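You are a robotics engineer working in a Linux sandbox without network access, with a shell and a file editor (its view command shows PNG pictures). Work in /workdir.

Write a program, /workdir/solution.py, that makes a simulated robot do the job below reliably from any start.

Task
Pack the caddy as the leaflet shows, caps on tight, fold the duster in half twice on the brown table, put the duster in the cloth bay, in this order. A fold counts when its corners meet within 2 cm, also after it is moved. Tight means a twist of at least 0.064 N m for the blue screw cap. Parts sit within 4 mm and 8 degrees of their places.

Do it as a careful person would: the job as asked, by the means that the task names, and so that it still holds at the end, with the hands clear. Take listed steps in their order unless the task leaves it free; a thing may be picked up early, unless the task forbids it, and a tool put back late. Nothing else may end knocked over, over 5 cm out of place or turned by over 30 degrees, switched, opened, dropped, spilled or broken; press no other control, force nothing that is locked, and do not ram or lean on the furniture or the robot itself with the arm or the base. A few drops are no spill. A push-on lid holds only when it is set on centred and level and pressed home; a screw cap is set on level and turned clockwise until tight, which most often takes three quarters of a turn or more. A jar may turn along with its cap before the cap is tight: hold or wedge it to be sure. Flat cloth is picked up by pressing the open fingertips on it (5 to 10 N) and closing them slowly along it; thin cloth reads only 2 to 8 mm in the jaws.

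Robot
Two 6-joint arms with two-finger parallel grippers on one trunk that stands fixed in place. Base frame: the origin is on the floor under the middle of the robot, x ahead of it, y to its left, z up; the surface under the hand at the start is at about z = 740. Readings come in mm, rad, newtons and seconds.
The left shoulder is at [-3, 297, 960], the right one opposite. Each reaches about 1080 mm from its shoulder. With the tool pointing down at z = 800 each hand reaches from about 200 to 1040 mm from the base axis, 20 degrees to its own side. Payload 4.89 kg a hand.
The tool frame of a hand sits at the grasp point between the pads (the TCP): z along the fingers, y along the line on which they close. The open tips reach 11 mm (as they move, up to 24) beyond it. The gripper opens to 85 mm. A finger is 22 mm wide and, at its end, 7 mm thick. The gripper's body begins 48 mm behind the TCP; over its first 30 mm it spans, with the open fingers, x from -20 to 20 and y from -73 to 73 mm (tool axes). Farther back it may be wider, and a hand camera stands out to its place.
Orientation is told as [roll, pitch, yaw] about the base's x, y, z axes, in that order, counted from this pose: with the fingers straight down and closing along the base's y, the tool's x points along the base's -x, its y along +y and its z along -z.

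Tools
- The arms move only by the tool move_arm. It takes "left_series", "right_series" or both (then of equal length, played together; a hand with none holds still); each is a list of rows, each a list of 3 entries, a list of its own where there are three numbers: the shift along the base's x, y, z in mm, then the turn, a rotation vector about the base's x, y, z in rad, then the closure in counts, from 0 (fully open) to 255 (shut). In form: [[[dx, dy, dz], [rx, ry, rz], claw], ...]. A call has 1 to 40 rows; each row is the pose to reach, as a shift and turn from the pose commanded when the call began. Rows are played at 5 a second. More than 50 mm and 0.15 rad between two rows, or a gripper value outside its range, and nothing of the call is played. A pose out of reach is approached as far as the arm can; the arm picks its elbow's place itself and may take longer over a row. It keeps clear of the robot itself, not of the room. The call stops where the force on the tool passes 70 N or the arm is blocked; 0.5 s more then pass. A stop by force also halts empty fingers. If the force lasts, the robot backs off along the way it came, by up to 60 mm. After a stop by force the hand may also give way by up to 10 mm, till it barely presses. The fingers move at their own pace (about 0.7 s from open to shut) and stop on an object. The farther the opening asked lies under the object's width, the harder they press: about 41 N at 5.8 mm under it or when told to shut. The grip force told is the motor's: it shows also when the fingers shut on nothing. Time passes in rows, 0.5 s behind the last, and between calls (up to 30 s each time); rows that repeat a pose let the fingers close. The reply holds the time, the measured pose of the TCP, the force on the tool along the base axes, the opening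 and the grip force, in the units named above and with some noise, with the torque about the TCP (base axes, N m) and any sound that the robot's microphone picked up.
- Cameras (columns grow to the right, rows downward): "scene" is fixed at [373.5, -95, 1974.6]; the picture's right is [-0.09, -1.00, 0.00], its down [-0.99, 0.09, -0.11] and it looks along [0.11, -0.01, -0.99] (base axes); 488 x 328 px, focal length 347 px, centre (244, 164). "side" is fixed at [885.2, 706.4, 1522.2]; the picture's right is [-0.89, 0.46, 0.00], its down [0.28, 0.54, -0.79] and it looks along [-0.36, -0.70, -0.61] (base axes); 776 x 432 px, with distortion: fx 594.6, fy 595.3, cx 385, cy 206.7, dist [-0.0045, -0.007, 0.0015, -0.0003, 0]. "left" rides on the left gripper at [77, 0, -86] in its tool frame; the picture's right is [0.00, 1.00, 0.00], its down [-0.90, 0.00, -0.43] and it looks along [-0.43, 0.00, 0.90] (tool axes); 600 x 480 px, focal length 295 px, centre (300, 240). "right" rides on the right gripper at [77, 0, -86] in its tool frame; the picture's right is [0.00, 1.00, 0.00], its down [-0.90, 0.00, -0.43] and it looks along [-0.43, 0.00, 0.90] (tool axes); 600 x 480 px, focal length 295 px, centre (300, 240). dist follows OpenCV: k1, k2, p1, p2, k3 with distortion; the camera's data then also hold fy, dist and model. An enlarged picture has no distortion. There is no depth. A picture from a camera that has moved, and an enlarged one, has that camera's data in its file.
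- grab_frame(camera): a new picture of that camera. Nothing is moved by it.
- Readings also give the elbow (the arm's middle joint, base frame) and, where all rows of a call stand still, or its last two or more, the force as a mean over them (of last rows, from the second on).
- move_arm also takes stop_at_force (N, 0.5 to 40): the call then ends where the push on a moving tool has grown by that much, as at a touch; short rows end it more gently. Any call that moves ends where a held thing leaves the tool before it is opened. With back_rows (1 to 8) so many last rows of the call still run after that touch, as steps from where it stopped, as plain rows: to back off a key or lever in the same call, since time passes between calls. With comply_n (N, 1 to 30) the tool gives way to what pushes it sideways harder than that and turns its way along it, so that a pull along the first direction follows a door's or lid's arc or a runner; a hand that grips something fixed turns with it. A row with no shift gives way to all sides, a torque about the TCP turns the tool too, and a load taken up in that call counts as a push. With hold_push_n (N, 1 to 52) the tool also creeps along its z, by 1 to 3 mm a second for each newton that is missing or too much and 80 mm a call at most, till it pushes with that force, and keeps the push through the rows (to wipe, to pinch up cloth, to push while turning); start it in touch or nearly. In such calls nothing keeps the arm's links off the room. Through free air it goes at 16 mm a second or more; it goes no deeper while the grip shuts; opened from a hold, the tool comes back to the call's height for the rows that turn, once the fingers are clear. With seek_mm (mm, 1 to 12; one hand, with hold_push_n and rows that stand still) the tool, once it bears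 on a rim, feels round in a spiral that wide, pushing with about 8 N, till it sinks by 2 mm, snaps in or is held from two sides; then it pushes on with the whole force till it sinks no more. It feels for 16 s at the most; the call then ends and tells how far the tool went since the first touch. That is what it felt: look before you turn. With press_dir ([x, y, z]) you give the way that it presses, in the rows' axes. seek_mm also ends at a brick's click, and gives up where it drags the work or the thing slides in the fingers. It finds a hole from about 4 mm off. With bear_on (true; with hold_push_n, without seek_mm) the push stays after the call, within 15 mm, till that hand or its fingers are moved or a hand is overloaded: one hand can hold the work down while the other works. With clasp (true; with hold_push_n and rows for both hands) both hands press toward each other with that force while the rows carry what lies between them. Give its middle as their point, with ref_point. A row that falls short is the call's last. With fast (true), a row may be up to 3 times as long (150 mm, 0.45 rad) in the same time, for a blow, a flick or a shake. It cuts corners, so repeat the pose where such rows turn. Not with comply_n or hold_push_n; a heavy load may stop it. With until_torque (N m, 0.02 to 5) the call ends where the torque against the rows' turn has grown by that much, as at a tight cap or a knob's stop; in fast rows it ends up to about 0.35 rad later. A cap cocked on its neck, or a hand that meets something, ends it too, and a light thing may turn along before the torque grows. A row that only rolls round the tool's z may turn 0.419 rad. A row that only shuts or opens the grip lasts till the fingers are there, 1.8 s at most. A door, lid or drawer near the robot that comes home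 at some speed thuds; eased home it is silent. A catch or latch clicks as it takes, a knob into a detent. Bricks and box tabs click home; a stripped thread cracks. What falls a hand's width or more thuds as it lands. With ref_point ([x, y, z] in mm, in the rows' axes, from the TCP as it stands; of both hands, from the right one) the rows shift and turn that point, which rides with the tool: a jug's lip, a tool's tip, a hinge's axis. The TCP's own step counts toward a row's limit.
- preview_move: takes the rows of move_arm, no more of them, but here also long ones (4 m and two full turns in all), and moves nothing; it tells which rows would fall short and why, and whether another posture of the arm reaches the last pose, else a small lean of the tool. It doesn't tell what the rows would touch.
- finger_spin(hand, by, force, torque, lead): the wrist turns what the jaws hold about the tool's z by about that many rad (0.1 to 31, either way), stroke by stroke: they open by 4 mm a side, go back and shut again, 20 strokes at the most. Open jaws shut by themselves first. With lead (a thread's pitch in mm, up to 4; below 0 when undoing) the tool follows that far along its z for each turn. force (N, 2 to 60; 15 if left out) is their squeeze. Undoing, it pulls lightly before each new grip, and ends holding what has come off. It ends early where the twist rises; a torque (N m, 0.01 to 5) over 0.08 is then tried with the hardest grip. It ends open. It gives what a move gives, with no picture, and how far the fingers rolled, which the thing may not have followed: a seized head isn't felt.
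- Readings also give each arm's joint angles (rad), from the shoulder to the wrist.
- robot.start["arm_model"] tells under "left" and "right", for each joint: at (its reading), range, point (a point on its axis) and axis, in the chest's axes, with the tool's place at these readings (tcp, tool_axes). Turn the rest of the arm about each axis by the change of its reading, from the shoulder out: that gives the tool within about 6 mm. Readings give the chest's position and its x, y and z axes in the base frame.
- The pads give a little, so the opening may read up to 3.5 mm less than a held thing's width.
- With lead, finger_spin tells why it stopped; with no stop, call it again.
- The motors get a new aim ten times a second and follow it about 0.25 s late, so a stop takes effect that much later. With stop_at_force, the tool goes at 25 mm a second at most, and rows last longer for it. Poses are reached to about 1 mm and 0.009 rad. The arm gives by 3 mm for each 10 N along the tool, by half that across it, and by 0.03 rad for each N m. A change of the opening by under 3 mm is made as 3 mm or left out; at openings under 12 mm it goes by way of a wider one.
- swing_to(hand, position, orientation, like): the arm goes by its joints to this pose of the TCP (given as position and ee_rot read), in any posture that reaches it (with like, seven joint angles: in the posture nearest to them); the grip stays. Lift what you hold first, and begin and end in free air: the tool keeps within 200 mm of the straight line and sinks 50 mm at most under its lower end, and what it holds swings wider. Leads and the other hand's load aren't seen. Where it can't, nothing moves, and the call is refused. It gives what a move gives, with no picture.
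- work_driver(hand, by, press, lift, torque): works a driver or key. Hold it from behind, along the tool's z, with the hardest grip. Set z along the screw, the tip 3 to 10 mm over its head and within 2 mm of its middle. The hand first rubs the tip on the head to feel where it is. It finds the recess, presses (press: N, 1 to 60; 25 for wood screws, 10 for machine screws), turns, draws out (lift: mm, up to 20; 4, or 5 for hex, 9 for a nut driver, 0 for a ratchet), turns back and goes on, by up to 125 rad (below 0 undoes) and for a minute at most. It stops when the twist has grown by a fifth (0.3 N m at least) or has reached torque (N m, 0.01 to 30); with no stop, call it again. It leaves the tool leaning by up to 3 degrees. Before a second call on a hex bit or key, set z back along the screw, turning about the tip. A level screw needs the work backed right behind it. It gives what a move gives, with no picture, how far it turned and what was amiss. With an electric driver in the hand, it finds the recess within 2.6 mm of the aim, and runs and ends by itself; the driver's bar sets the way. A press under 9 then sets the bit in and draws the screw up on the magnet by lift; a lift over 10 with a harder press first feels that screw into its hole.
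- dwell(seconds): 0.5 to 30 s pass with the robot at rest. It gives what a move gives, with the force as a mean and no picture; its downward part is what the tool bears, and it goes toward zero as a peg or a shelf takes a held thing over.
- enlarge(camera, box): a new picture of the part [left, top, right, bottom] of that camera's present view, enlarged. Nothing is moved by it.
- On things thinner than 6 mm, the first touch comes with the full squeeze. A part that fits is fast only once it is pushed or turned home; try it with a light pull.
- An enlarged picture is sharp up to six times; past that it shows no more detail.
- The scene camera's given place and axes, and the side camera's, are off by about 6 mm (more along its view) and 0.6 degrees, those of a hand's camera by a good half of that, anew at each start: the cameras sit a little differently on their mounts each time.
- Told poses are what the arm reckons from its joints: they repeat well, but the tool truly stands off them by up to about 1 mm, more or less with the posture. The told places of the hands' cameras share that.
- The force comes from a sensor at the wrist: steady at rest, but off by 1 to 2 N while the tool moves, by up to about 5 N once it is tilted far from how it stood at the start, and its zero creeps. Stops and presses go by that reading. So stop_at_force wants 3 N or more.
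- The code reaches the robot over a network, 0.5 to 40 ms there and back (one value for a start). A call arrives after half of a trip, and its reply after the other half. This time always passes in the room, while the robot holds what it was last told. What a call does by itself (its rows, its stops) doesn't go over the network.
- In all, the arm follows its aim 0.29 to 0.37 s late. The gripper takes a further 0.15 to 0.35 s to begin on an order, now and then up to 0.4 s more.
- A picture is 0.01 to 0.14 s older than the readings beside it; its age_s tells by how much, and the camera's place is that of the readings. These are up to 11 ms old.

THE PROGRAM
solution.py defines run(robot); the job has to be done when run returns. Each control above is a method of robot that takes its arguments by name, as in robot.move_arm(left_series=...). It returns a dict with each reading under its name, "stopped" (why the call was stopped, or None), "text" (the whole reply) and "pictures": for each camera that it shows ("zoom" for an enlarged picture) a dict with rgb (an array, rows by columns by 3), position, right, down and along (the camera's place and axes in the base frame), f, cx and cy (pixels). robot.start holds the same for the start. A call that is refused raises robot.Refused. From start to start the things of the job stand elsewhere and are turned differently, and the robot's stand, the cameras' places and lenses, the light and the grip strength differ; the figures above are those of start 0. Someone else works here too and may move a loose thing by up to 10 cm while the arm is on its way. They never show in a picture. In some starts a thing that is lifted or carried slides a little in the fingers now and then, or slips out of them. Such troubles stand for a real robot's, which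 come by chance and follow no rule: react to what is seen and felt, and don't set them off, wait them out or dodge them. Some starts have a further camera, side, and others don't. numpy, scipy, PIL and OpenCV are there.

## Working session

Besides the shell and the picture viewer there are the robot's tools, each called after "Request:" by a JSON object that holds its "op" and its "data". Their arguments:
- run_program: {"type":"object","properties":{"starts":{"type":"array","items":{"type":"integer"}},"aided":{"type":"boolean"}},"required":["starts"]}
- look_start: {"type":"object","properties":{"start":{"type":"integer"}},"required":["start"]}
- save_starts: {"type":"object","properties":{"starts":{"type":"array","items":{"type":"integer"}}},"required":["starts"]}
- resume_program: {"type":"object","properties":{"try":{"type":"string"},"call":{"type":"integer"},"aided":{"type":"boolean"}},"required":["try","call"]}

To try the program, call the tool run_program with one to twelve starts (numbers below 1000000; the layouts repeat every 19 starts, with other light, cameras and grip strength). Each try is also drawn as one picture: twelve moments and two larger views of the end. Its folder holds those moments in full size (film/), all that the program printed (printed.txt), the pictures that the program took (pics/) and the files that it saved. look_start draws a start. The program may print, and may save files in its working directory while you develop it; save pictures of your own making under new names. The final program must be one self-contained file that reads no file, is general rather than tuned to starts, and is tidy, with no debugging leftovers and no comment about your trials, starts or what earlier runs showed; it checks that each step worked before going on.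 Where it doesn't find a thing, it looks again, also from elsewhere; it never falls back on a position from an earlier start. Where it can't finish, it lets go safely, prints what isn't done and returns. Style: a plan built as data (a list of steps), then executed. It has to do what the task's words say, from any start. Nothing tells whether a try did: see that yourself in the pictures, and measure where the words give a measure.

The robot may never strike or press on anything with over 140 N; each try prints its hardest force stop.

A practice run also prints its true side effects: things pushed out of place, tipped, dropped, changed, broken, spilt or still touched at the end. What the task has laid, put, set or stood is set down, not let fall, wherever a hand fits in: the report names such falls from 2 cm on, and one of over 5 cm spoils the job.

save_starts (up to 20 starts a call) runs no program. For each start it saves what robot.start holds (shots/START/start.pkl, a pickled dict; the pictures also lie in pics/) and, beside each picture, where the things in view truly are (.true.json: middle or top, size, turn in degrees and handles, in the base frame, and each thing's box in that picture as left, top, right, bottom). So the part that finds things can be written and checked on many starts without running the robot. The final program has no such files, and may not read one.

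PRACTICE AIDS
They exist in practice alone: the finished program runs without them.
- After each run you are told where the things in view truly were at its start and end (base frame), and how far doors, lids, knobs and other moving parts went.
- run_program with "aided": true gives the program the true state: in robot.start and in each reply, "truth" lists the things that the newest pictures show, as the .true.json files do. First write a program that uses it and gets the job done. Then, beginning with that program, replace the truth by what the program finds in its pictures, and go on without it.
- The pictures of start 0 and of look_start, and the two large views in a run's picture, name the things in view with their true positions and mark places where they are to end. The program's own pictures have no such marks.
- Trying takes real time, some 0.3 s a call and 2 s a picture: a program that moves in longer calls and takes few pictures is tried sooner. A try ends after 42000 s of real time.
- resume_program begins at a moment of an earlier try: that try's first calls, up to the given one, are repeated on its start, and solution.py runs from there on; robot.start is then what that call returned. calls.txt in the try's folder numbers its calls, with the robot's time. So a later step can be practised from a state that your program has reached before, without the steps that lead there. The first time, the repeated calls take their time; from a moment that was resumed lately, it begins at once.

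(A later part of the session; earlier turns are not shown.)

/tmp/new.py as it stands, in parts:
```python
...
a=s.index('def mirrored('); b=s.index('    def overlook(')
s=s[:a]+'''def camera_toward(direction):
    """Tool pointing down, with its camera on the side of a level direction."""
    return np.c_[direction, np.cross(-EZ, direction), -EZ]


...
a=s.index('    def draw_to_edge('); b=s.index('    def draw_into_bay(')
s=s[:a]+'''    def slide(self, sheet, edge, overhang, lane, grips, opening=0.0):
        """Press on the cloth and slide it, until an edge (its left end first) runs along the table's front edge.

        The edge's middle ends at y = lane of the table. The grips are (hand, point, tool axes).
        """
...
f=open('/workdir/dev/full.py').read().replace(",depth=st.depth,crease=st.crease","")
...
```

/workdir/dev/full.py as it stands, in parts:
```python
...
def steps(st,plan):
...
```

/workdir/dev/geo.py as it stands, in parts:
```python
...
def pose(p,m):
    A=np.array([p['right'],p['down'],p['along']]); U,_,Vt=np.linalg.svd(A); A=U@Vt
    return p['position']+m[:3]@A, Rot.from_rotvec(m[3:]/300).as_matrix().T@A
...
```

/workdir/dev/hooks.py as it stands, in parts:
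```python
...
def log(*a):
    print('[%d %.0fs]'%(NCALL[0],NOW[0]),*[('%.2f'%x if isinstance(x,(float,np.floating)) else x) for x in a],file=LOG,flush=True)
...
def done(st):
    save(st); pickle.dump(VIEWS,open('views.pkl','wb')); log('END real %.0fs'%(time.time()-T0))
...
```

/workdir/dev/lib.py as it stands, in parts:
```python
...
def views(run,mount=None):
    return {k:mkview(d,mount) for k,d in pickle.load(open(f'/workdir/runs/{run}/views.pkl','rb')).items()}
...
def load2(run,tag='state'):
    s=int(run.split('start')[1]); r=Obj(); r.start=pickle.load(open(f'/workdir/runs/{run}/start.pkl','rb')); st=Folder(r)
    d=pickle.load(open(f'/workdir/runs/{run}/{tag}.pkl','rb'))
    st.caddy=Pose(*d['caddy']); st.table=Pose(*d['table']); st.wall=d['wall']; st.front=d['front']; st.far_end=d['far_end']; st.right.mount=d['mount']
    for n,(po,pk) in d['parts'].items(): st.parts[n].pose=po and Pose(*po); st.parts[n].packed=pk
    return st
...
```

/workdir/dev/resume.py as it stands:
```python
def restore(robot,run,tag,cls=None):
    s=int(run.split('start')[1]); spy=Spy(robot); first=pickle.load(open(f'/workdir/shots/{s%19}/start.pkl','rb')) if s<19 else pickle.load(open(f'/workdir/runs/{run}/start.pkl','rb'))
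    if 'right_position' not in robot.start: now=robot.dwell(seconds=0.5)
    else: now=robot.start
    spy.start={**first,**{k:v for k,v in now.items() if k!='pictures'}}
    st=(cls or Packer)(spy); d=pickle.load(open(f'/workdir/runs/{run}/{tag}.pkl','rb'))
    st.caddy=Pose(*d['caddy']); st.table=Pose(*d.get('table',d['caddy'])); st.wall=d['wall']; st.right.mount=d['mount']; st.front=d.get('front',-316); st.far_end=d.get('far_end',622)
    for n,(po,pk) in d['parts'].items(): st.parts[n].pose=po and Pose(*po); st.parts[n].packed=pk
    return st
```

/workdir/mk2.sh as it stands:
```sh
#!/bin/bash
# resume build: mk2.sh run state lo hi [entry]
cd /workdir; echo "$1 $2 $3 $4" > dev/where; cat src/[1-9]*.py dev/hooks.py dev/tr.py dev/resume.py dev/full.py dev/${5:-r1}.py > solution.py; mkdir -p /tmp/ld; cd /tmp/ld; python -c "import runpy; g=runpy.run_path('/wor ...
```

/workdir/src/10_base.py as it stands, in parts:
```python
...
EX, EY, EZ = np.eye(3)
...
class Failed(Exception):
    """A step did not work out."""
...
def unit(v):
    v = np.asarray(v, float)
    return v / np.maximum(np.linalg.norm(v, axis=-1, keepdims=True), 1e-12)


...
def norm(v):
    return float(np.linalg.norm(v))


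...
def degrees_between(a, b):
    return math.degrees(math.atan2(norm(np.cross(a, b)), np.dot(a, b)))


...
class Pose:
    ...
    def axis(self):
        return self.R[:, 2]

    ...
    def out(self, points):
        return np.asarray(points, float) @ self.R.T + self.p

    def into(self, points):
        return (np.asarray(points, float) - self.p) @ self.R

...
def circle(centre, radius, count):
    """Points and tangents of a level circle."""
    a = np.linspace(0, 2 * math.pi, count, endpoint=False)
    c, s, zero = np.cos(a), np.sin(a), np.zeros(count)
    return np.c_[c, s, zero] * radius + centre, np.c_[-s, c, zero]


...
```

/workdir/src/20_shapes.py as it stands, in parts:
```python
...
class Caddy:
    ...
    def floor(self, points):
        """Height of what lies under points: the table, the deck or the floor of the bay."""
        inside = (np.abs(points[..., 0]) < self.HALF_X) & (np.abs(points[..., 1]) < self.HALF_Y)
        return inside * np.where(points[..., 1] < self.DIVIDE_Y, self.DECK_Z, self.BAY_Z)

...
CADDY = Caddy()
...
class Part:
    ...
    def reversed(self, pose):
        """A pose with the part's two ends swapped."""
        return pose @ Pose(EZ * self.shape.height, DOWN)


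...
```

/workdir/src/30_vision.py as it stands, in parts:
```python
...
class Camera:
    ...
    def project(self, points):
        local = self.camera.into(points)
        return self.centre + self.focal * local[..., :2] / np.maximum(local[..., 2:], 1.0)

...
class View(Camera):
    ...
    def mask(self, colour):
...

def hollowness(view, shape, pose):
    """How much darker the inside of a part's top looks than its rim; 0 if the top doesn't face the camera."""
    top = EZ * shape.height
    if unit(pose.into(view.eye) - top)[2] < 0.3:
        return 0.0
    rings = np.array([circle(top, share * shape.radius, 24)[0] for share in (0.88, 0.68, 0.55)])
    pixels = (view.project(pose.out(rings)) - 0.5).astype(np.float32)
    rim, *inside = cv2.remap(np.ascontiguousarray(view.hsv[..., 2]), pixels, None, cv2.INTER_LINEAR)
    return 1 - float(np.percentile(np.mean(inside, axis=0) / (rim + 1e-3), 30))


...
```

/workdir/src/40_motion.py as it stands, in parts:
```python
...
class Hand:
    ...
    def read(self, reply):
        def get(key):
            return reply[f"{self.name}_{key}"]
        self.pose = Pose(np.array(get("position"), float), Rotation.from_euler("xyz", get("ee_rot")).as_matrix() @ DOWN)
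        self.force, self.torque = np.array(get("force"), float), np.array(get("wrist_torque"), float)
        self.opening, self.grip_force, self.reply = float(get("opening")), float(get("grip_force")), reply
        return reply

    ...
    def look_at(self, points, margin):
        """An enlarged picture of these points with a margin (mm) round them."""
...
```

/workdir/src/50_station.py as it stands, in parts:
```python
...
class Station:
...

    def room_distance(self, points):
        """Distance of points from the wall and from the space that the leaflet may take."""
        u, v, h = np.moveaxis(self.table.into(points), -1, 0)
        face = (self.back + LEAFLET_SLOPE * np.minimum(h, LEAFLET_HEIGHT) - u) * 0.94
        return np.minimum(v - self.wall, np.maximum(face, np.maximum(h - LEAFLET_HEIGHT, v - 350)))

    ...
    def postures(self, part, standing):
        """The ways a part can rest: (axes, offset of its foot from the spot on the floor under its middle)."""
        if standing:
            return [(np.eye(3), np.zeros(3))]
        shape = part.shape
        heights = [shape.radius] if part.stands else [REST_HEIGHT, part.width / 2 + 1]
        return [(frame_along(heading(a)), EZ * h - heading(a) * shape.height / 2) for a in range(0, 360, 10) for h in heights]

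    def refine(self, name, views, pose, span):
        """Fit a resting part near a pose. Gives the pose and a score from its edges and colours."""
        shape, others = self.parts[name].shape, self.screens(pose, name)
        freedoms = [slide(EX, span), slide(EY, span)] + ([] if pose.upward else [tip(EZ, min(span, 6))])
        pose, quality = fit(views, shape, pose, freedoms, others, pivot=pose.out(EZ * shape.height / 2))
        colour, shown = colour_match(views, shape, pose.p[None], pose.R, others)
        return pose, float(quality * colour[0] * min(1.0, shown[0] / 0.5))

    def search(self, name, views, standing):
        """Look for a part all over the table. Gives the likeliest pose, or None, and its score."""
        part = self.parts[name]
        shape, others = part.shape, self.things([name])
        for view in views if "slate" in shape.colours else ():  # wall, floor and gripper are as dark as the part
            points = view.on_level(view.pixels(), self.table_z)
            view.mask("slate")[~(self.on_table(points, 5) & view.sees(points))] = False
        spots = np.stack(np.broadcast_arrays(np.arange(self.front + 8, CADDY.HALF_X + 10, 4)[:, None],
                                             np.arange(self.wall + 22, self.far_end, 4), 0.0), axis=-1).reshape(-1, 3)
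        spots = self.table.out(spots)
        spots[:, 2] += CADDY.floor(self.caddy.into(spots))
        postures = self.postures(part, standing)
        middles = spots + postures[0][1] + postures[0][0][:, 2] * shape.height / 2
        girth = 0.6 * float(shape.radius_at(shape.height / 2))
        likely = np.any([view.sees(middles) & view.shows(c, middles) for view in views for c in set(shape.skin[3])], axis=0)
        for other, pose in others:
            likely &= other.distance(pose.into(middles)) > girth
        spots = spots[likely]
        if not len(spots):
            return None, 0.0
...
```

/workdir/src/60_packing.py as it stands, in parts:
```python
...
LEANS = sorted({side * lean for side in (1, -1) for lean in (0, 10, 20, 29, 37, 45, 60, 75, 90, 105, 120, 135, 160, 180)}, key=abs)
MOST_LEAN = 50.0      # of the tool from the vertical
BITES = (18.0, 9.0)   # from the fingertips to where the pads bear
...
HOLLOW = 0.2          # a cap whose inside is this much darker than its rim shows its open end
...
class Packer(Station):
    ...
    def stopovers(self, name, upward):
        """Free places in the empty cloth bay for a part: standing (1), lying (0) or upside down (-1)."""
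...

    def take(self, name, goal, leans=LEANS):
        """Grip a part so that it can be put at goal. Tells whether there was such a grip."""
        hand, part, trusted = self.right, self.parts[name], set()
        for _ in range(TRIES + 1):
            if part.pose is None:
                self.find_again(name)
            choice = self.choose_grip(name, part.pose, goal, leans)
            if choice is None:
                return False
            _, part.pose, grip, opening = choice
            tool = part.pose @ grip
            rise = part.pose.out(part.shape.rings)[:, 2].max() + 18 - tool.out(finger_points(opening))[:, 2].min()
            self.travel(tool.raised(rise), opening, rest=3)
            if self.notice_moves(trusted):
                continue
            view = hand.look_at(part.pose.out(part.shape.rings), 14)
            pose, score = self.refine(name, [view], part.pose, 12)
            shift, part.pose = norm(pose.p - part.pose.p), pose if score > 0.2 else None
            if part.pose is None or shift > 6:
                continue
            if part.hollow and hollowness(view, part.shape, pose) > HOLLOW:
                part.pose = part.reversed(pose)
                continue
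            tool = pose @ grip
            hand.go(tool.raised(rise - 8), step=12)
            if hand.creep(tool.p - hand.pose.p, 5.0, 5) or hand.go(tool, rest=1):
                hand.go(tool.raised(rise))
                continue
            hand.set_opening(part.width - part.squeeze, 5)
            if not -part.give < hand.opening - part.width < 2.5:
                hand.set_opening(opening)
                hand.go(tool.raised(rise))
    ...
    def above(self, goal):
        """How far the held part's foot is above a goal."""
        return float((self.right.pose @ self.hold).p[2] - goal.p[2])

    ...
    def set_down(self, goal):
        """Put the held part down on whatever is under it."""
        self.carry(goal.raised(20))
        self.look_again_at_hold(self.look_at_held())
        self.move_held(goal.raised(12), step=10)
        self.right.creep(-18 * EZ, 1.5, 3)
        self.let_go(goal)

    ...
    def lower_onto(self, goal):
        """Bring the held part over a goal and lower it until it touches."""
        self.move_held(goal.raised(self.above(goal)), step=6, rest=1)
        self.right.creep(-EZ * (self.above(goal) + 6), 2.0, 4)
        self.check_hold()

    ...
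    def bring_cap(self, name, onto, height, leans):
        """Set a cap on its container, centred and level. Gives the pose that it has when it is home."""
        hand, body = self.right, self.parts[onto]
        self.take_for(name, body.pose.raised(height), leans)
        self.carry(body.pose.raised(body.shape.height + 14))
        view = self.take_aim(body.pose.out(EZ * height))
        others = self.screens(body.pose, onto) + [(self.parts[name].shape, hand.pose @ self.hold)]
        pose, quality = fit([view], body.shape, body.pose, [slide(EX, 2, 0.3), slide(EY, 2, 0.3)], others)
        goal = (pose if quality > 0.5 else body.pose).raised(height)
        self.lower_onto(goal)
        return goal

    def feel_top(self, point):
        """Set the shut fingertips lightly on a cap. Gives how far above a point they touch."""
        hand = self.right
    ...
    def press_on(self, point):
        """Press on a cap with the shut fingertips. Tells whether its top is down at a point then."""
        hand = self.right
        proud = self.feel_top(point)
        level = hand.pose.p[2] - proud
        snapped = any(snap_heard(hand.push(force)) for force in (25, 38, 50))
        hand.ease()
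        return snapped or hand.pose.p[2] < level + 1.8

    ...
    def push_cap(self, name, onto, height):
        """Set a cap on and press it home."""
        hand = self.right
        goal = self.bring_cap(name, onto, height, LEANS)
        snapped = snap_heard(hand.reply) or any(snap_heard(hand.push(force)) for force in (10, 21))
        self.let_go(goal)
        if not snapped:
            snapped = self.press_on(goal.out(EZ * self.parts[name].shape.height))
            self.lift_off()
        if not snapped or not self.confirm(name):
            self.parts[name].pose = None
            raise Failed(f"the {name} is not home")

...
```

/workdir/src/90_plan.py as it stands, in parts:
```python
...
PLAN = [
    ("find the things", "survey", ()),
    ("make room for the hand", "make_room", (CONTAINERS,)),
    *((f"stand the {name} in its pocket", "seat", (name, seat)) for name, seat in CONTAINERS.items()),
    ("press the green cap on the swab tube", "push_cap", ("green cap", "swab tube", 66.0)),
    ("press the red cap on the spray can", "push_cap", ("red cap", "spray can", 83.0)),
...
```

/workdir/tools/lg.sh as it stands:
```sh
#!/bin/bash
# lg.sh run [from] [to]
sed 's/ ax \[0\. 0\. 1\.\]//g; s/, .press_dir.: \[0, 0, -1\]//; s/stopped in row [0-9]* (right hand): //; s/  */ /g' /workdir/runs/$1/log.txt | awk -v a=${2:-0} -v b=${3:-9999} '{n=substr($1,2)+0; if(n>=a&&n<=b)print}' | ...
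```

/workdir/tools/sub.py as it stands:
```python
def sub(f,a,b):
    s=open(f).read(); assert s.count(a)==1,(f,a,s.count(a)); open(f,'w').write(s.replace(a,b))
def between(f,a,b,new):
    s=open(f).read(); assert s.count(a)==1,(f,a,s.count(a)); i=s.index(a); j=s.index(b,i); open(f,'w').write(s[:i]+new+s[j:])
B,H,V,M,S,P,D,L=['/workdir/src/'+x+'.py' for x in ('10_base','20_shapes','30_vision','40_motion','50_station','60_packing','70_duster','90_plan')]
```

```bash
cd /workdir && python - <<'E'
import cv2,numpy as np,glob
r='/workdir/runs/053_start22/'
fs=[sorted(glob.glob(r+'fit_%03d_*.jpg'%k))[0] for k in (25,39,62,83,138,173,283,296,312)]
ims=[cv2.resize(cv2.imread(f),(400,320),interpolation=cv2.INTER_AREA) for f in fs]
cv2.imwrite('view/a.png',np.vstack([np.hstack(ims[i:i+3]) for i in (0,3,6)]))
E
W=150 tools/lg.sh 053_start22 44 62 | cut -c1-170
```

```text
[46 325s] held green cap w 33.30 tool P([ 818.2 -544.5 865.7] ax [ 0.62 -0.35 -0.71]) hold P([13.4 0.07 28.64] ax [-0.71 0. -0.71]) err [0.67 0.19 0. 
[46 325s] hold green cap P([ 827.67 -549.81 836. ] ax [-0. -0. 1.]) err [0.67 0.19 0. ] t179
[46 325s] caddy [ 758.41 -409.31 740.04]
[48 328s] move_arm {'stop_at_force': 4} -> TOUCH lies on the row's line, as far along as the tool got [ 816.9 -543.6 852.8] F [-0.2 -1.1 2.9] Tz 0.18 
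[48 328s] lowered: above 11.06
[49 330s] move_arm {'hold_push_n': 10} -> [ 817. -543.3 852.7] F [-0.8 -1.2 11.1] Tz 0.19 w 33.30
[50 332s] move_arm {'hold_push_n': 21} -> [ 817.6 -543.1 852. ] F [-1.8 -1.5 21. ] Tz 0.22 w 33.30
[51 333s] move_arm {'hold_push_n': 1} -> [ 817.4 -543.3 852.5] F [-0.9 -0.8 2.7] Tz 0.22 w 33.30
[56 343s] move_arm {'stop_at_force': 3.5} -> TOUCH lies on the row's line, as far along as the tool got [ 818.5 -544.1 850.6] F [-0.5 -1.3 3.1] Tz 0.2
[57 345s] move_arm {'hold_push_n': 25} -> [ 818.6 -543.9 849.9] F [-1.6 -1.4 24.1] Tz 0.21 w 0.00
[58 346s] move_arm {'hold_push_n': 38} -> [ 819. -543.6 849.9] F [-1.9 -1.7 37.4] Tz 0.22 w 0.00
[59 348s] move_arm {'hold_push_n': 50} -> [ 819. -543.6 849.7] F [-1.6 -0.9 50. ] Tz 0.20 w 0.00
[60 350s] move_arm {'hold_push_n': 1} -> [ 819.1 -544.3 850.3] F [-0.3 -0.7 4.2] Tz 0.18 w 0.00
[60 350s] press_on -> True 
[62 351s] confirm green cap -> True true [761.0, -628.0, 748.0] t180 
[62 351s] ## end [-51.51 327.3 -5.04]
```

View /workdir/view/a.png

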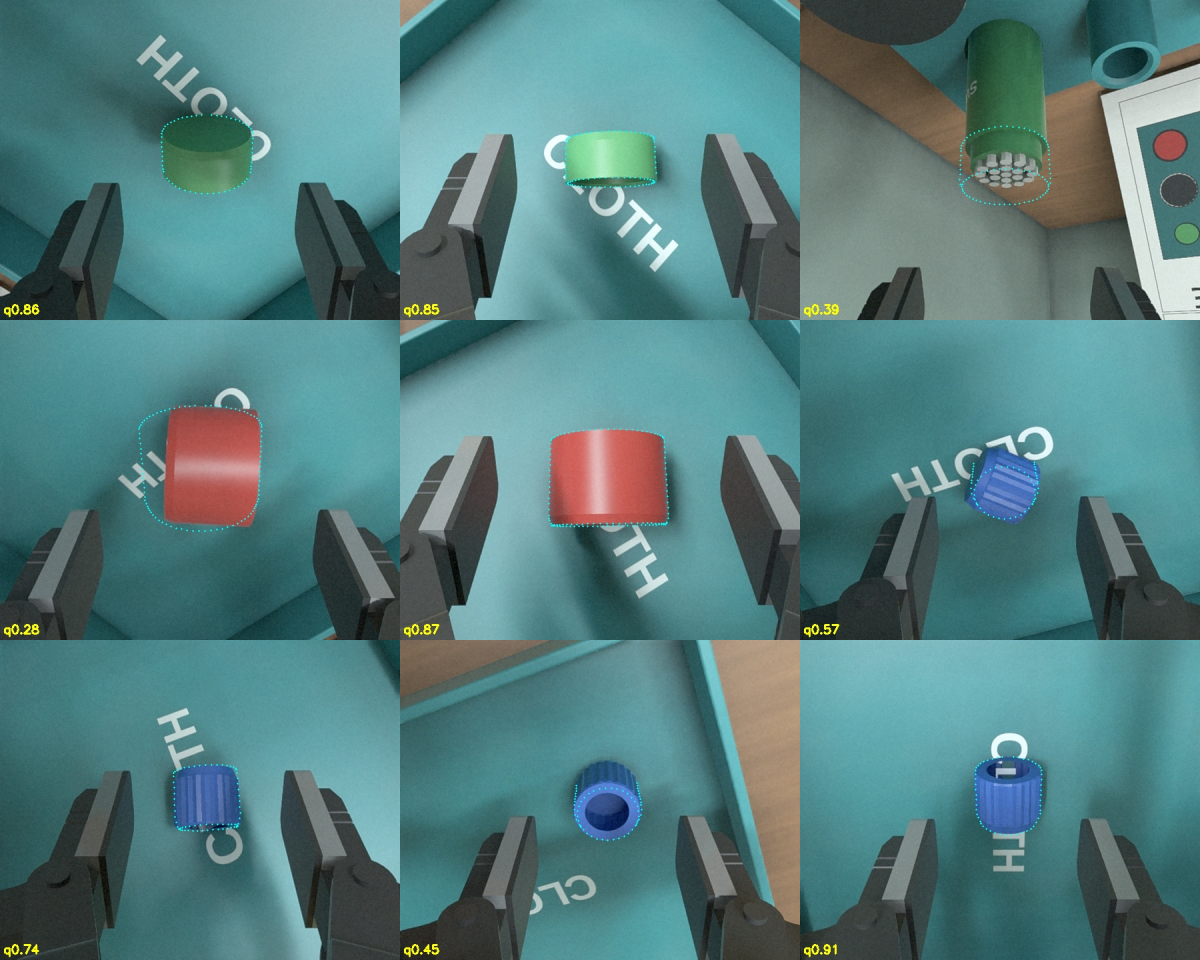

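```bash
cd /workdir && for c in "green cap" "red cap" "blue cap"; do echo $c $(for r in runs/049_* runs/028_*; do awk -v c="$c" '/=====/{on=index($0,c)} on&&/lowered: above/{print $NF}' $r/log.txt; done | sort -n | tr '\n' ' '); done
grep -h -B8 "press_on ->" runs/049_*/log.txt runs/028_*/log.txt | grep "TOUCH\|press_on\|snap\|'hold_push_n': 1," | sed 's/.*TOUCH[^[]*/T /; s/.*hold_push_n/p/; s/, .press_dir.*->//; s/F \[.*//' | tr '\n' ' ' | cut -c1-1800; echo
cat > dev/k3.py <<'E'
exec(open('/workdir/dev/lib.py').read())
st=load2('053_start22'); V=views('053_start22')
for n in ('red cap','green cap','blue cap'): st.parts[n].pose=None
for k,n,c in [(25,'green cap',(768,-325,763)),(39,'green cap',(769,-325,763)),(83,'red cap',(765,-324,767)),(92,'red cap',(765,-324,767)),(119,'red cap',(765,-324,767)),(138,'red cap',(762,-322,767)),(173,'blue cap',(765,-323,758)),(200,'blue cap',(763,-323,758)),(228,'blue cap',(761,-322,758)),(283,'blue cap',(760,-324,758)),(296,'blue cap',(713,-277,756)),(312,'blue cap',(758,-320,758)),(155,'blue cap',(699,-194,750))]:
    p=st.parts[n]; sh=p.shape; spot=np.array([c[0]+2,c[1]-2,746. if k!=155 else 740]); t=time.time()
    res=[]
    for R,off in st.postures(p,True)+st.postures(p,False)[:18]:
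        po,s=st.refine(n,[V[k]],Pose(spot+off,R),8); res.append((round(s,2),'up' if po.upward else int(np.degrees(np.arctan2(po.axis[1],po.axis[0])))%180))
    b=max(res,key=lambda x:x[0]); far=[r for r in res if (r[1]=='up')!=(b[1]=='up') or (r[1]!='up' and abs((r[1]-b[1]+90)%180-90)>15)]
    print(k,n,b,'next',max(far,key=lambda x:x[0]),'up',res[0][0],round(time.time()-t,1))
E
python dev/k3.py
```

```text
green cap 0.88 0.89 0.89 0.94 1.00 1.04 1.13 1.14 1.21 1.26 1.28 1.31 1.36 1.39 1.49 1.56 1.59 1.61 1.61 1.85 6.46 6.98 7.30 7.50
red cap -0.40 -0.33 -0.31 -0.11 -0.10 -0.00 0.03 0.07 0.08 0.11 0.18 0.19 0.29 0.31 0.40 0.83 0.85 2.83 2.99 3.00 3.28 3.51
blue cap -0.15 3.57 3.90 4.01 4.03 4.08 4.10 4.10 4.10 4.14 4.20 4.20 4.22 4.25 4.25 4.27 4.30 4.32 4.40 4.49 4.50 4.64 5.36 6.22 6.40 18.62
p': 1   [ 588.3 -498.5  858.9]  T [ 594.3 -500.8  886.6]  p': 38  ['heard: snap'] [ 594.9 -501.3  884.3]  p': 1   [ 594.3 -501.4  885.1]  [133 285s] press_on -> True   T [ 672.4 -496.3  840.8]  p': 1   [ 672.7 -496.3  840.2]  T [ 679.1 -501.7  855.4]  p': 25  ['heard: snap'] [ 679.8 -502.   853.2]  p': 1   [ 678.8 -502.2  854. ]  [117 252s] press_on -> True   T [ 687.  -497.3  861.4]  p': 1   [ 687.  -496.7  849.5]  T [ 691.1 -501.1  885.8]  p': 25  ['heard: snap'] [ 691.7 -501.5  883.9]  p': 1   [ 691.6 -500.9  884.5]  [131 276s] press_on -> True   T [ 822.8 -545.   842.4]  p': 1   [ 823.6 -544.7  843.2]  T [ 828.6 -551.5  856. ]  p': 25  ['heard: snap'] [ 829.1 -552.   853.9]  p': 1   [ 828.6 -551.7  854.9]  [116 261s] press_on -> True   T [ 677.5 -597.   840.4]  p': 1   [ 677.4 -597.1  835.1]  T [ 676.  -605.8  854.7]  p': 25  ['heard: snap'] [ 677.2 -606.3  852.5]  p': 1   [ 676.  -605.8  853.1]  [115 260s] press_on -> True   T [ 825.8 -646.6  838. ]  p': 1   [ 825.4 -646.7  830.2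]  T [ 830.1 -654.7  853.1]  p': 25  ['heard: snap'] [ 831.2 -654.9  851.2]  p': 1   [ 830.3 -654.9  851.9]  [115 261s] press_on -> True   p': 1   [ 675.7 -542.2  840.1]  T [ 677.3 -550.1  854.5]  p': 38  ['heard: snap'] [ 679.3 -550.2  852.1]  p': 1   [ 678.  -550.2  852.9]  [116 258s] press_on -> True   T [ 769.1 -496.2  840.5]  p': 1   [ 769.3 -495.9  840.4]  T [ 774.1 -503.7  855.7]  p': 25  ['heard: snap'] [ 774.9 -503.9  853.6]  p': 1   [ 773.8 -503.6  854.4]  [210 475s] press_on -> True   T [ 723.1 -494.6  840. ]  p': 1   [ 722.7 -494.4  839.7]  T [ 728.3 -501.2  854.6]  p': 25  ['heard: snap'] [ 729.7 -501.4  852.6]  p': 1   [ 728.5 -501.1  853.5]  [137 308s] press_on -> True   p': 1   [ 587.5 -496.9  858.4]  T [ 591.8 -501.7  885.8]  p': 38  ['heard: snap'] [ 592.8 -502.3  883.8]  

25 green cap (0.79, 44) next (0.37, 104) up 0.23 0.4
39 green cap (1.0, 45) next (0.4, 64) up 0.29 0.4
83 red cap (0.88, 45) next (0.28, 64) up 0.26 0.6
92 red cap (0.87, 48) next (0.29, 141) up 0.24 0.6
119 red cap (0.8, 55) next (0.31, 145) up 0.21 0.6
138 red cap (0.64, 61) next (0.38, 0) up 0.28 0.5
173 blue cap (0.67, 127) next (0.61, 44) up 0.48 0.4
200 blue cap (0.83, 70) next (0.54, 'up') up 0.54 0.4
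228 blue cap (0.81, 70) next (0.54, 158) up 0.52 0.4
283 blue cap (0.76, 68) next (0.62, 160) up 0.53 0.4
296 blue cap (0.55, 178) next (0.54, 161) up 0.48 0.3
312 blue cap (0.58, 97) next (0.56, 177) up 0.44 0.4
155 blue cap (0.83, 'up') next (0.51, 119) up 0.83 0.3
```

```bash
cd /workdir && python - <<'E'
exec(open('/workdir/tools/sub.py').read())
sub(V,'''def hollowness(view, shape, pose):''','''def overlap(view, shape, pose):
    """How well the outline of a convex part of one colour covers that colour in a picture, from 0 to 1."""
    rims = np.vstack([circle(EZ * z, r, 36)[0] for z, r in zip(shape.z, shape.r)])
    hull = cv2.convexHull(view.project(pose.out(rims)).astype(np.int32))
    inside = cv2.fillConvexPoly(np.zeros((view.height, view.width), np.uint8), hull, 1)
    coloured = view.mask(shape.colours[0]) & (cv2.dilate(inside, np.ones((61, 61), np.uint8)) > 0)
    return (coloured & (inside > 0)).sum() / max((coloured | (inside > 0)).sum(), 1)


def hollowness(view, shape, pose):''')
E
cat > dev/k3.py <<'E'
exec(open('/workdir/dev/lib.py').read())
st=load2('053_start22'); V=views('053_start22')
for n in ('red cap','green cap','blue cap'): st.parts[n].pose=None
for k,n,c in [(25,'green cap',(768,-325,763)),(39,'green cap',(769,-325,763)),(83,'red cap',(765,-324,767)),(119,'red cap',(765,-324,767)),(138,'red cap',(762,-322,767)),(173,'blue cap',(765,-323,758)),(182,'blue cap',(765,-323,758)),(200,'blue cap',(763,-323,758)),(228,'blue cap',(761,-322,758)),(283,'blue cap',(760,-324,758)),(296,'blue cap',(713,-277,756)),(299,'blue cap',(713,-277,756)),(312,'blue cap',(758,-320,758)),(325,'blue cap',(767,-324,758)),(155,'blue cap',(699,-194,750))]:
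    p=st.parts[n]; sh=p.shape; spot=np.array([c[0]+2,c[1]-2,746. if k!=155 else 740]); t=time.time()
    res=[]
    P=[Pose(spot+off,R) for R,off in st.postures(p,True)+st.postures(p,False)]; P.append(p.reversed(P[0]))
    for x in P:
        po,s=st.refine(n,[V[k]],x,8); o=overlap(V[k],sh,po); res.append((round(s*o**4,2),'up%d'%po.upward if po.upward else int(np.degrees(np.arctan2(po.axis[1],po.axis[0])))%360,round(s,2),round(float(o),2)))
    S=lambda r:isinstance(r[1],str)
    b=max(res,key=lambda x:x[0]); far=[r for r in res if S(r)!=S(b) or (not S(r) and abs((r[1]-b[1]+90)%180-90)>15)]
    opp=[r for r in res if (S(r) and S(b) and r[1]!=b[1]) or (not S(r) and not S(b) and abs((r[1]-b[1])%360-180)<15)]
    print(k,n,b,'next',max(far,key=lambda x:x[0]),'opp',max(opp,key=lambda x:x[0]),round(time.time()-t,1))
E
python dev/k3.py | sed 's/np.float64(\([0-9.]*\))/\1/g'
```

```text
25 green cap (0.49, 225, 0.9, 0.86) next (0.12, 177, 0.32, 0.79) opp (0.43, 44, 0.79, 0.86) 0.8
39 green cap (0.8, 45, 1.0, 0.94) next (0.13, 64, 0.4, 0.76) opp (0.66, 226, 0.85, 0.94) 0.8
83 red cap (0.66, 226, 1.0, 0.9) next (0.08, 64, 0.28, 0.73) opp (0.58, 45, 0.88, 0.9) 1.2
119 red cap (0.65, 236, 0.99, 0.9) next (0.08, 329, 0.32, 0.71) opp (0.53, 55, 0.8, 0.9) 1.1
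138 red cap (0.36, 242, 0.69, 0.85) next (0.06, 'up1', 0.28, 0.68) opp (0.34, 61, 0.64, 0.85) 1.1
173 blue cap (0.5, 225, 0.8, 0.89) next (0.23, 137, 0.54, 0.81) opp (0.37, 44, 0.61, 0.88) 0.8
182 blue cap (0.87, 250, 0.98, 0.97) next (0.29, 346, 0.6, 0.84) opp (0.75, 69, 0.88, 0.96) 0.8
200 blue cap (0.85, 251, 0.96, 0.97) next (0.22, 344, 0.47, 0.83) opp (0.69, 70, 0.83, 0.96) 0.8
228 blue cap (0.88, 251, 0.98, 0.97) next (0.24, 346, 0.48, 0.83) opp (0.68, 70, 0.81, 0.96) 0.8
283 blue cap (0.78, 250, 0.89, 0.97) next (0.42, 347, 0.7, 0.88) opp (0.61, 71, 0.76, 0.95) 0.8
296 blue cap (0.55, 'up-1', 0.72, 0.94) next (0.41, 342, 0.7, 0.88) opp (0.36, 'up1', 0.48, 0.93) 0.7
299 blue cap (0.55, 'up-1', 0.71, 0.94) next (0.29, 51, 0.55, 0.85) opp (0.54, 'up1', 0.63, 0.96) 0.7
312 blue cap (0.73, 272, 0.93, 0.94) next (0.32, 'up-1', 0.51, 0.89) opp (0.39, 97, 0.58, 0.91) 0.8
325 blue cap (0.62, 225, 0.89, 0.91) next (0.37, 315, 0.75, 0.84) opp (0.56, 44, 0.81, 0.91) 0.8
155 blue cap (0.68, 'up1', 0.83, 0.95) next (0.41, 216, 0.62, 0.9) opp (0.55, 'up-1', 0.69, 0.95) 0.6
```

```bash
cd /workdir && python - <<'E'
exec(open('/workdir/tools/sub.py').read())
between(P,"            view = hand.look_at(part.pose.out(part.shape.rings), 14)\n            pose, score","            tool = pose @ grip",'''            pose, score = self.look_closely(name)
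            as_thought = norm(pose.p - part.pose.p) < 6 and degrees_between(pose.axis, part.pose.axis) < 12
            part.pose = pose if score > 0.2 else None
            if part.pose is None or not as_thought:
                continue
''')
sub(P,"    def take(self, name, goal",'''    def look_closely(self, name):
        """Measure a resting part from near by. Gives its pose and a score.

        A cap that has tumbled looks much alike in all its postures from afar, so they are compared here.
        """
        part, shape = self.parts[name], self.parts[name].shape
        view = self.right.look_at(part.pose.out(shape.rings), 14)
        found = self.refine(name, [view], part.pose, 12)
        if not part.hollow:
            return found
        if found[1] < 0.7 or not found[0].upward:
            spot = self.on_floor(found[0].out(EZ * shape.height / 2))
            starts = [Pose(spot + offset, R) for standing in (True, False) for R, offset in self.postures(part, standing)]
            fits = [self.refine(name, [view], pose, 8) for pose in starts + [part.reversed(starts[0])]]
            best = max(fits, key=lambda f: f[1] * overlap(view, shape, f[0]) ** 4)
            found = found if degrees_between(best[0].axis, found[0].axis) < 8 else best
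        pose, score = found
        upright = part.reversed(pose) if pose.upward < 0 else pose
        if pose.upward and (hollowness(view, shape, upright) > HOLLOW) != (pose.upward < 0):
            pose = part.reversed(pose)
        return pose, score

    def take(self, name, goal''')
sub(S,'''    def room_distance(self, points):''','''    def on_floor(self, points):
        """The places on the table or the caddy that lie under points."""
        return points * (1, 1, 0) + np.multiply.outer(self.table_z + CADDY.floor(self.caddy.into(points)), EZ)

    def room_distance(self, points):''')
sub(S,'''        spots = self.table.out(spots)
        spots[:, 2] += CADDY.floor(self.caddy.into(spots))
''','''        spots = self.on_floor(self.table.out(spots))
''')
sub(V,'''    """How much darker the inside of a part's top looks than its rim; 0 if the top doesn't face the camera."""
    top = EZ * shape.height
    if unit(pose.into(view.eye) - top)[2] < 0.3:
        return 0.0
    rings = np.array([circle(top, share''','''    """How much darker the inside of a standing part's top looks than its rim."""
    rings = np.array([circle(EZ * shape.height, share''')
sub(P,"MOST_LEAN = 50.0","CAP_LEANS = [lean for lean in LEANS if abs(lean) < 40]  # so that a cap is last taken standing, when its top shows\nMOST_LEAN = 50.0")
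sub(P,"goal = self.bring_cap(name, onto, height, LEANS)","goal = self.bring_cap(name, onto, height, CAP_LEANS)")
sub(P,'''        self.lower_onto(goal)
        return goal
''','''        self.lower_onto(goal)
        if self.above(goal) > 9.3:
            raise Failed(f"the {name} does not go over the neck")
        return goal
''')
sub(P,"return snapped or hand.pose.p[2] < level + 1.8","return snapped or -2.5 < hand.pose.p[2] - level < 1.8")
E
cat > dev/r2.py <<'E'
def run(robot):
    R,T=open('/workdir/dev/where').read().split()[:2]
    st=restore(robot,R,T,Folder)
    try:
        for k,(n,ups) in enumerate((('green cap',(0,1)),('red cap',(0,1)),('blue cap',(0,1)))):
            p=st.parts[n]
            so=st.stopovers(n,0)[1]; st.take(n,so); st.set_down(so); log('SET lying')
            so=st.stopovers(n,0)[1]; rev=p.reversed(so); st.take(n,rev); st.set_down(rev); log('SET lying reversed')
            for so in st.stopovers(n,-1):
                if st.take(n,so): st.set_down(so); log('SET inverted',n); break
            else: log('CANNOT',n)
            st.parts[n].pose=None
            steps(st,PLAN[7+k:8+k])
    except Exception as e: log('CRASH',traceback.format_exc()); print('CRASH',repr(e)[:200])
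    finally: done(st)
E
./mk2.sh 049_start22 state_094 7 10 r2
```

```text
loads ['press the green cap on the swab tube', 'press the red cap on the spray can', 'screw the blue cap on the dropper bottle']
```

```bash
cd /workdir && wc -l src/*.py solution.py && cat dev/r2.py
```

```text
   129 src/10_base.py
   198 src/20_shapes.py
   270 src/30_vision.py
   192 src/40_motion.py
   316 src/50_station.py
   507 src/60_packing.py
   445 src/70_duster.py
    50 src/90_plan.py
  2278 solution.py
  4385 total
def run(robot):
    R,T=open('/workdir/dev/where').read().split()[:2]
    st=restore(robot,R,T,Folder)
    try:
        for k,(n,ups) in enumerate((('green cap',(0,1)),('red cap',(0,1)),('blue cap',(0,1)))):
            p=st.parts[n]
            so=st.stopovers(n,0)[1]; st.take(n,so); st.set_down(so); log('SET lying')
            so=st.stopovers(n,0)[1]; rev=p.reversed(so); st.take(n,rev); st.set_down(rev); log('SET lying reversed')
            for so in st.stopovers(n,-1):
                if st.take(n,so): st.set_down(so); log('SET inverted',n); break
            else: log('CANNOT',n)
            st.parts[n].pose=None
            steps(st,PLAN[7+k:8+k])
    except Exception as e: log('CRASH',traceback.format_exc()); print('CRASH',repr(e)[:200])
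    finally: done(st)
```

Request:
{"op": "resume_program", "data": {"try": "049_start22", "call": 94, "aided": true}}

```text
start 22: the program ran to its end; ended at 242 s after 13 calls; force stops 0; side effects: none; picture: runs/054_start22/film.png
truly, at the start (base frame, mm): dropper bottle middle [615.0, -258.0, 785.0], turned -92.0 degrees; red spray can middle [586.0, -331.0, 793.0], turned -90.0 degrees; dust blower middle [604.0, -444.0, 796.0], turned -102.0 degrees; polish jar middle [602.0, -536.0, 764.0], turned -87.0 degrees; swab tube middle [499.0, -617.0, 778.0], turned -28.0 degrees; soft dusting brush middle [486.0, -509.0, 759.0], turned 0.0 degrees; stiff flux brush middle [522.0, -509.0, 759.0], turned 0.0 degrees; blue screw cap middle [699.0, -194.0, 750.0], turned -167.0 degrees; red snap cap middle [510.0, -319.0, 755.0], turned 51.0 degrees; green push cap middle [527.0, -398.0, 748.0], turned 42.0 degrees; duster middle [707.0, -5.0, 741.0], its own corners [[530.0, 153.0, 742.0], [550.0, -170.0, 741.0], [873.0, -156.0, 741.0], [853.0, 166.0, 741.0]], 100% lying open; brown table top [794.0, -220.0, 740.0], turned -90.0 degrees; cloth bay top [759.0, -333.0, 746.0], turned -90.0 degrees; brush rest middle [505.0, -494.0, 749.0], turned -90.0 degrees; label middle [702.0, 325.0, 815.0], turned -90.0 degrees; label feeder middle [745.0, 325.0, 777.0], turned -90.0 degrees
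truly, at the end (base frame, mm): dropper bottle middle [692.0, -478.0, 791.0], turned -92.0 degrees; red spray can middle [691.0, -551.0, 799.0], turned -90.0 degrees; dust blower middle [759.0, -478.0, 802.0], turned -102.0 degrees; polish jar middle [759.0, -550.0, 770.0], turned -87.0 degrees; swab tube middle [827.0, -549.0, 784.0], turned -28.0 degrees; soft dusting brush middle [486.0, -509.0, 759.0], turned 0.0 degrees; stiff flux brush middle [522.0, -509.0, 759.0], turned 0.0 degrees; blue screw cap middle [699.0, -194.0, 750.0], turned -167.0 degrees; red snap cap middle [510.0, -319.0, 755.0], turned 51.0 degrees; green push cap middle [771.0, -340.0, 763.0], turned 90.0 degrees; duster middle [707.0, -5.0, 741.0], its own corners [[530.0, 153.0, 742.0], [550.0, -170.0, 741.0], [873.0, -156.0, 741.0], [853.0, 166.0, 741.0]], 100% lying open; brown table top [794.0, -220.0, 740.0], turned -90.0 degrees; cloth bay top [759.0, -333.0, 746.0], turned -90.0 degrees; teal caddy middle [759.0, -410.0, 766.0], turned -90.0 degrees; cleaning kit leaflet middle [999.0, -317.0, 873.0], turned -90.0 degrees; brush rest middle [505.0, -494.0, 749.0], turned -90.0 degrees
truly, parts that move: mailer right front ear turns from 90 (shut) to 0 (open) degrees: -0 at the start, -0 to -0 on the way, -0 at the end
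CRASH KeyError(None)
```

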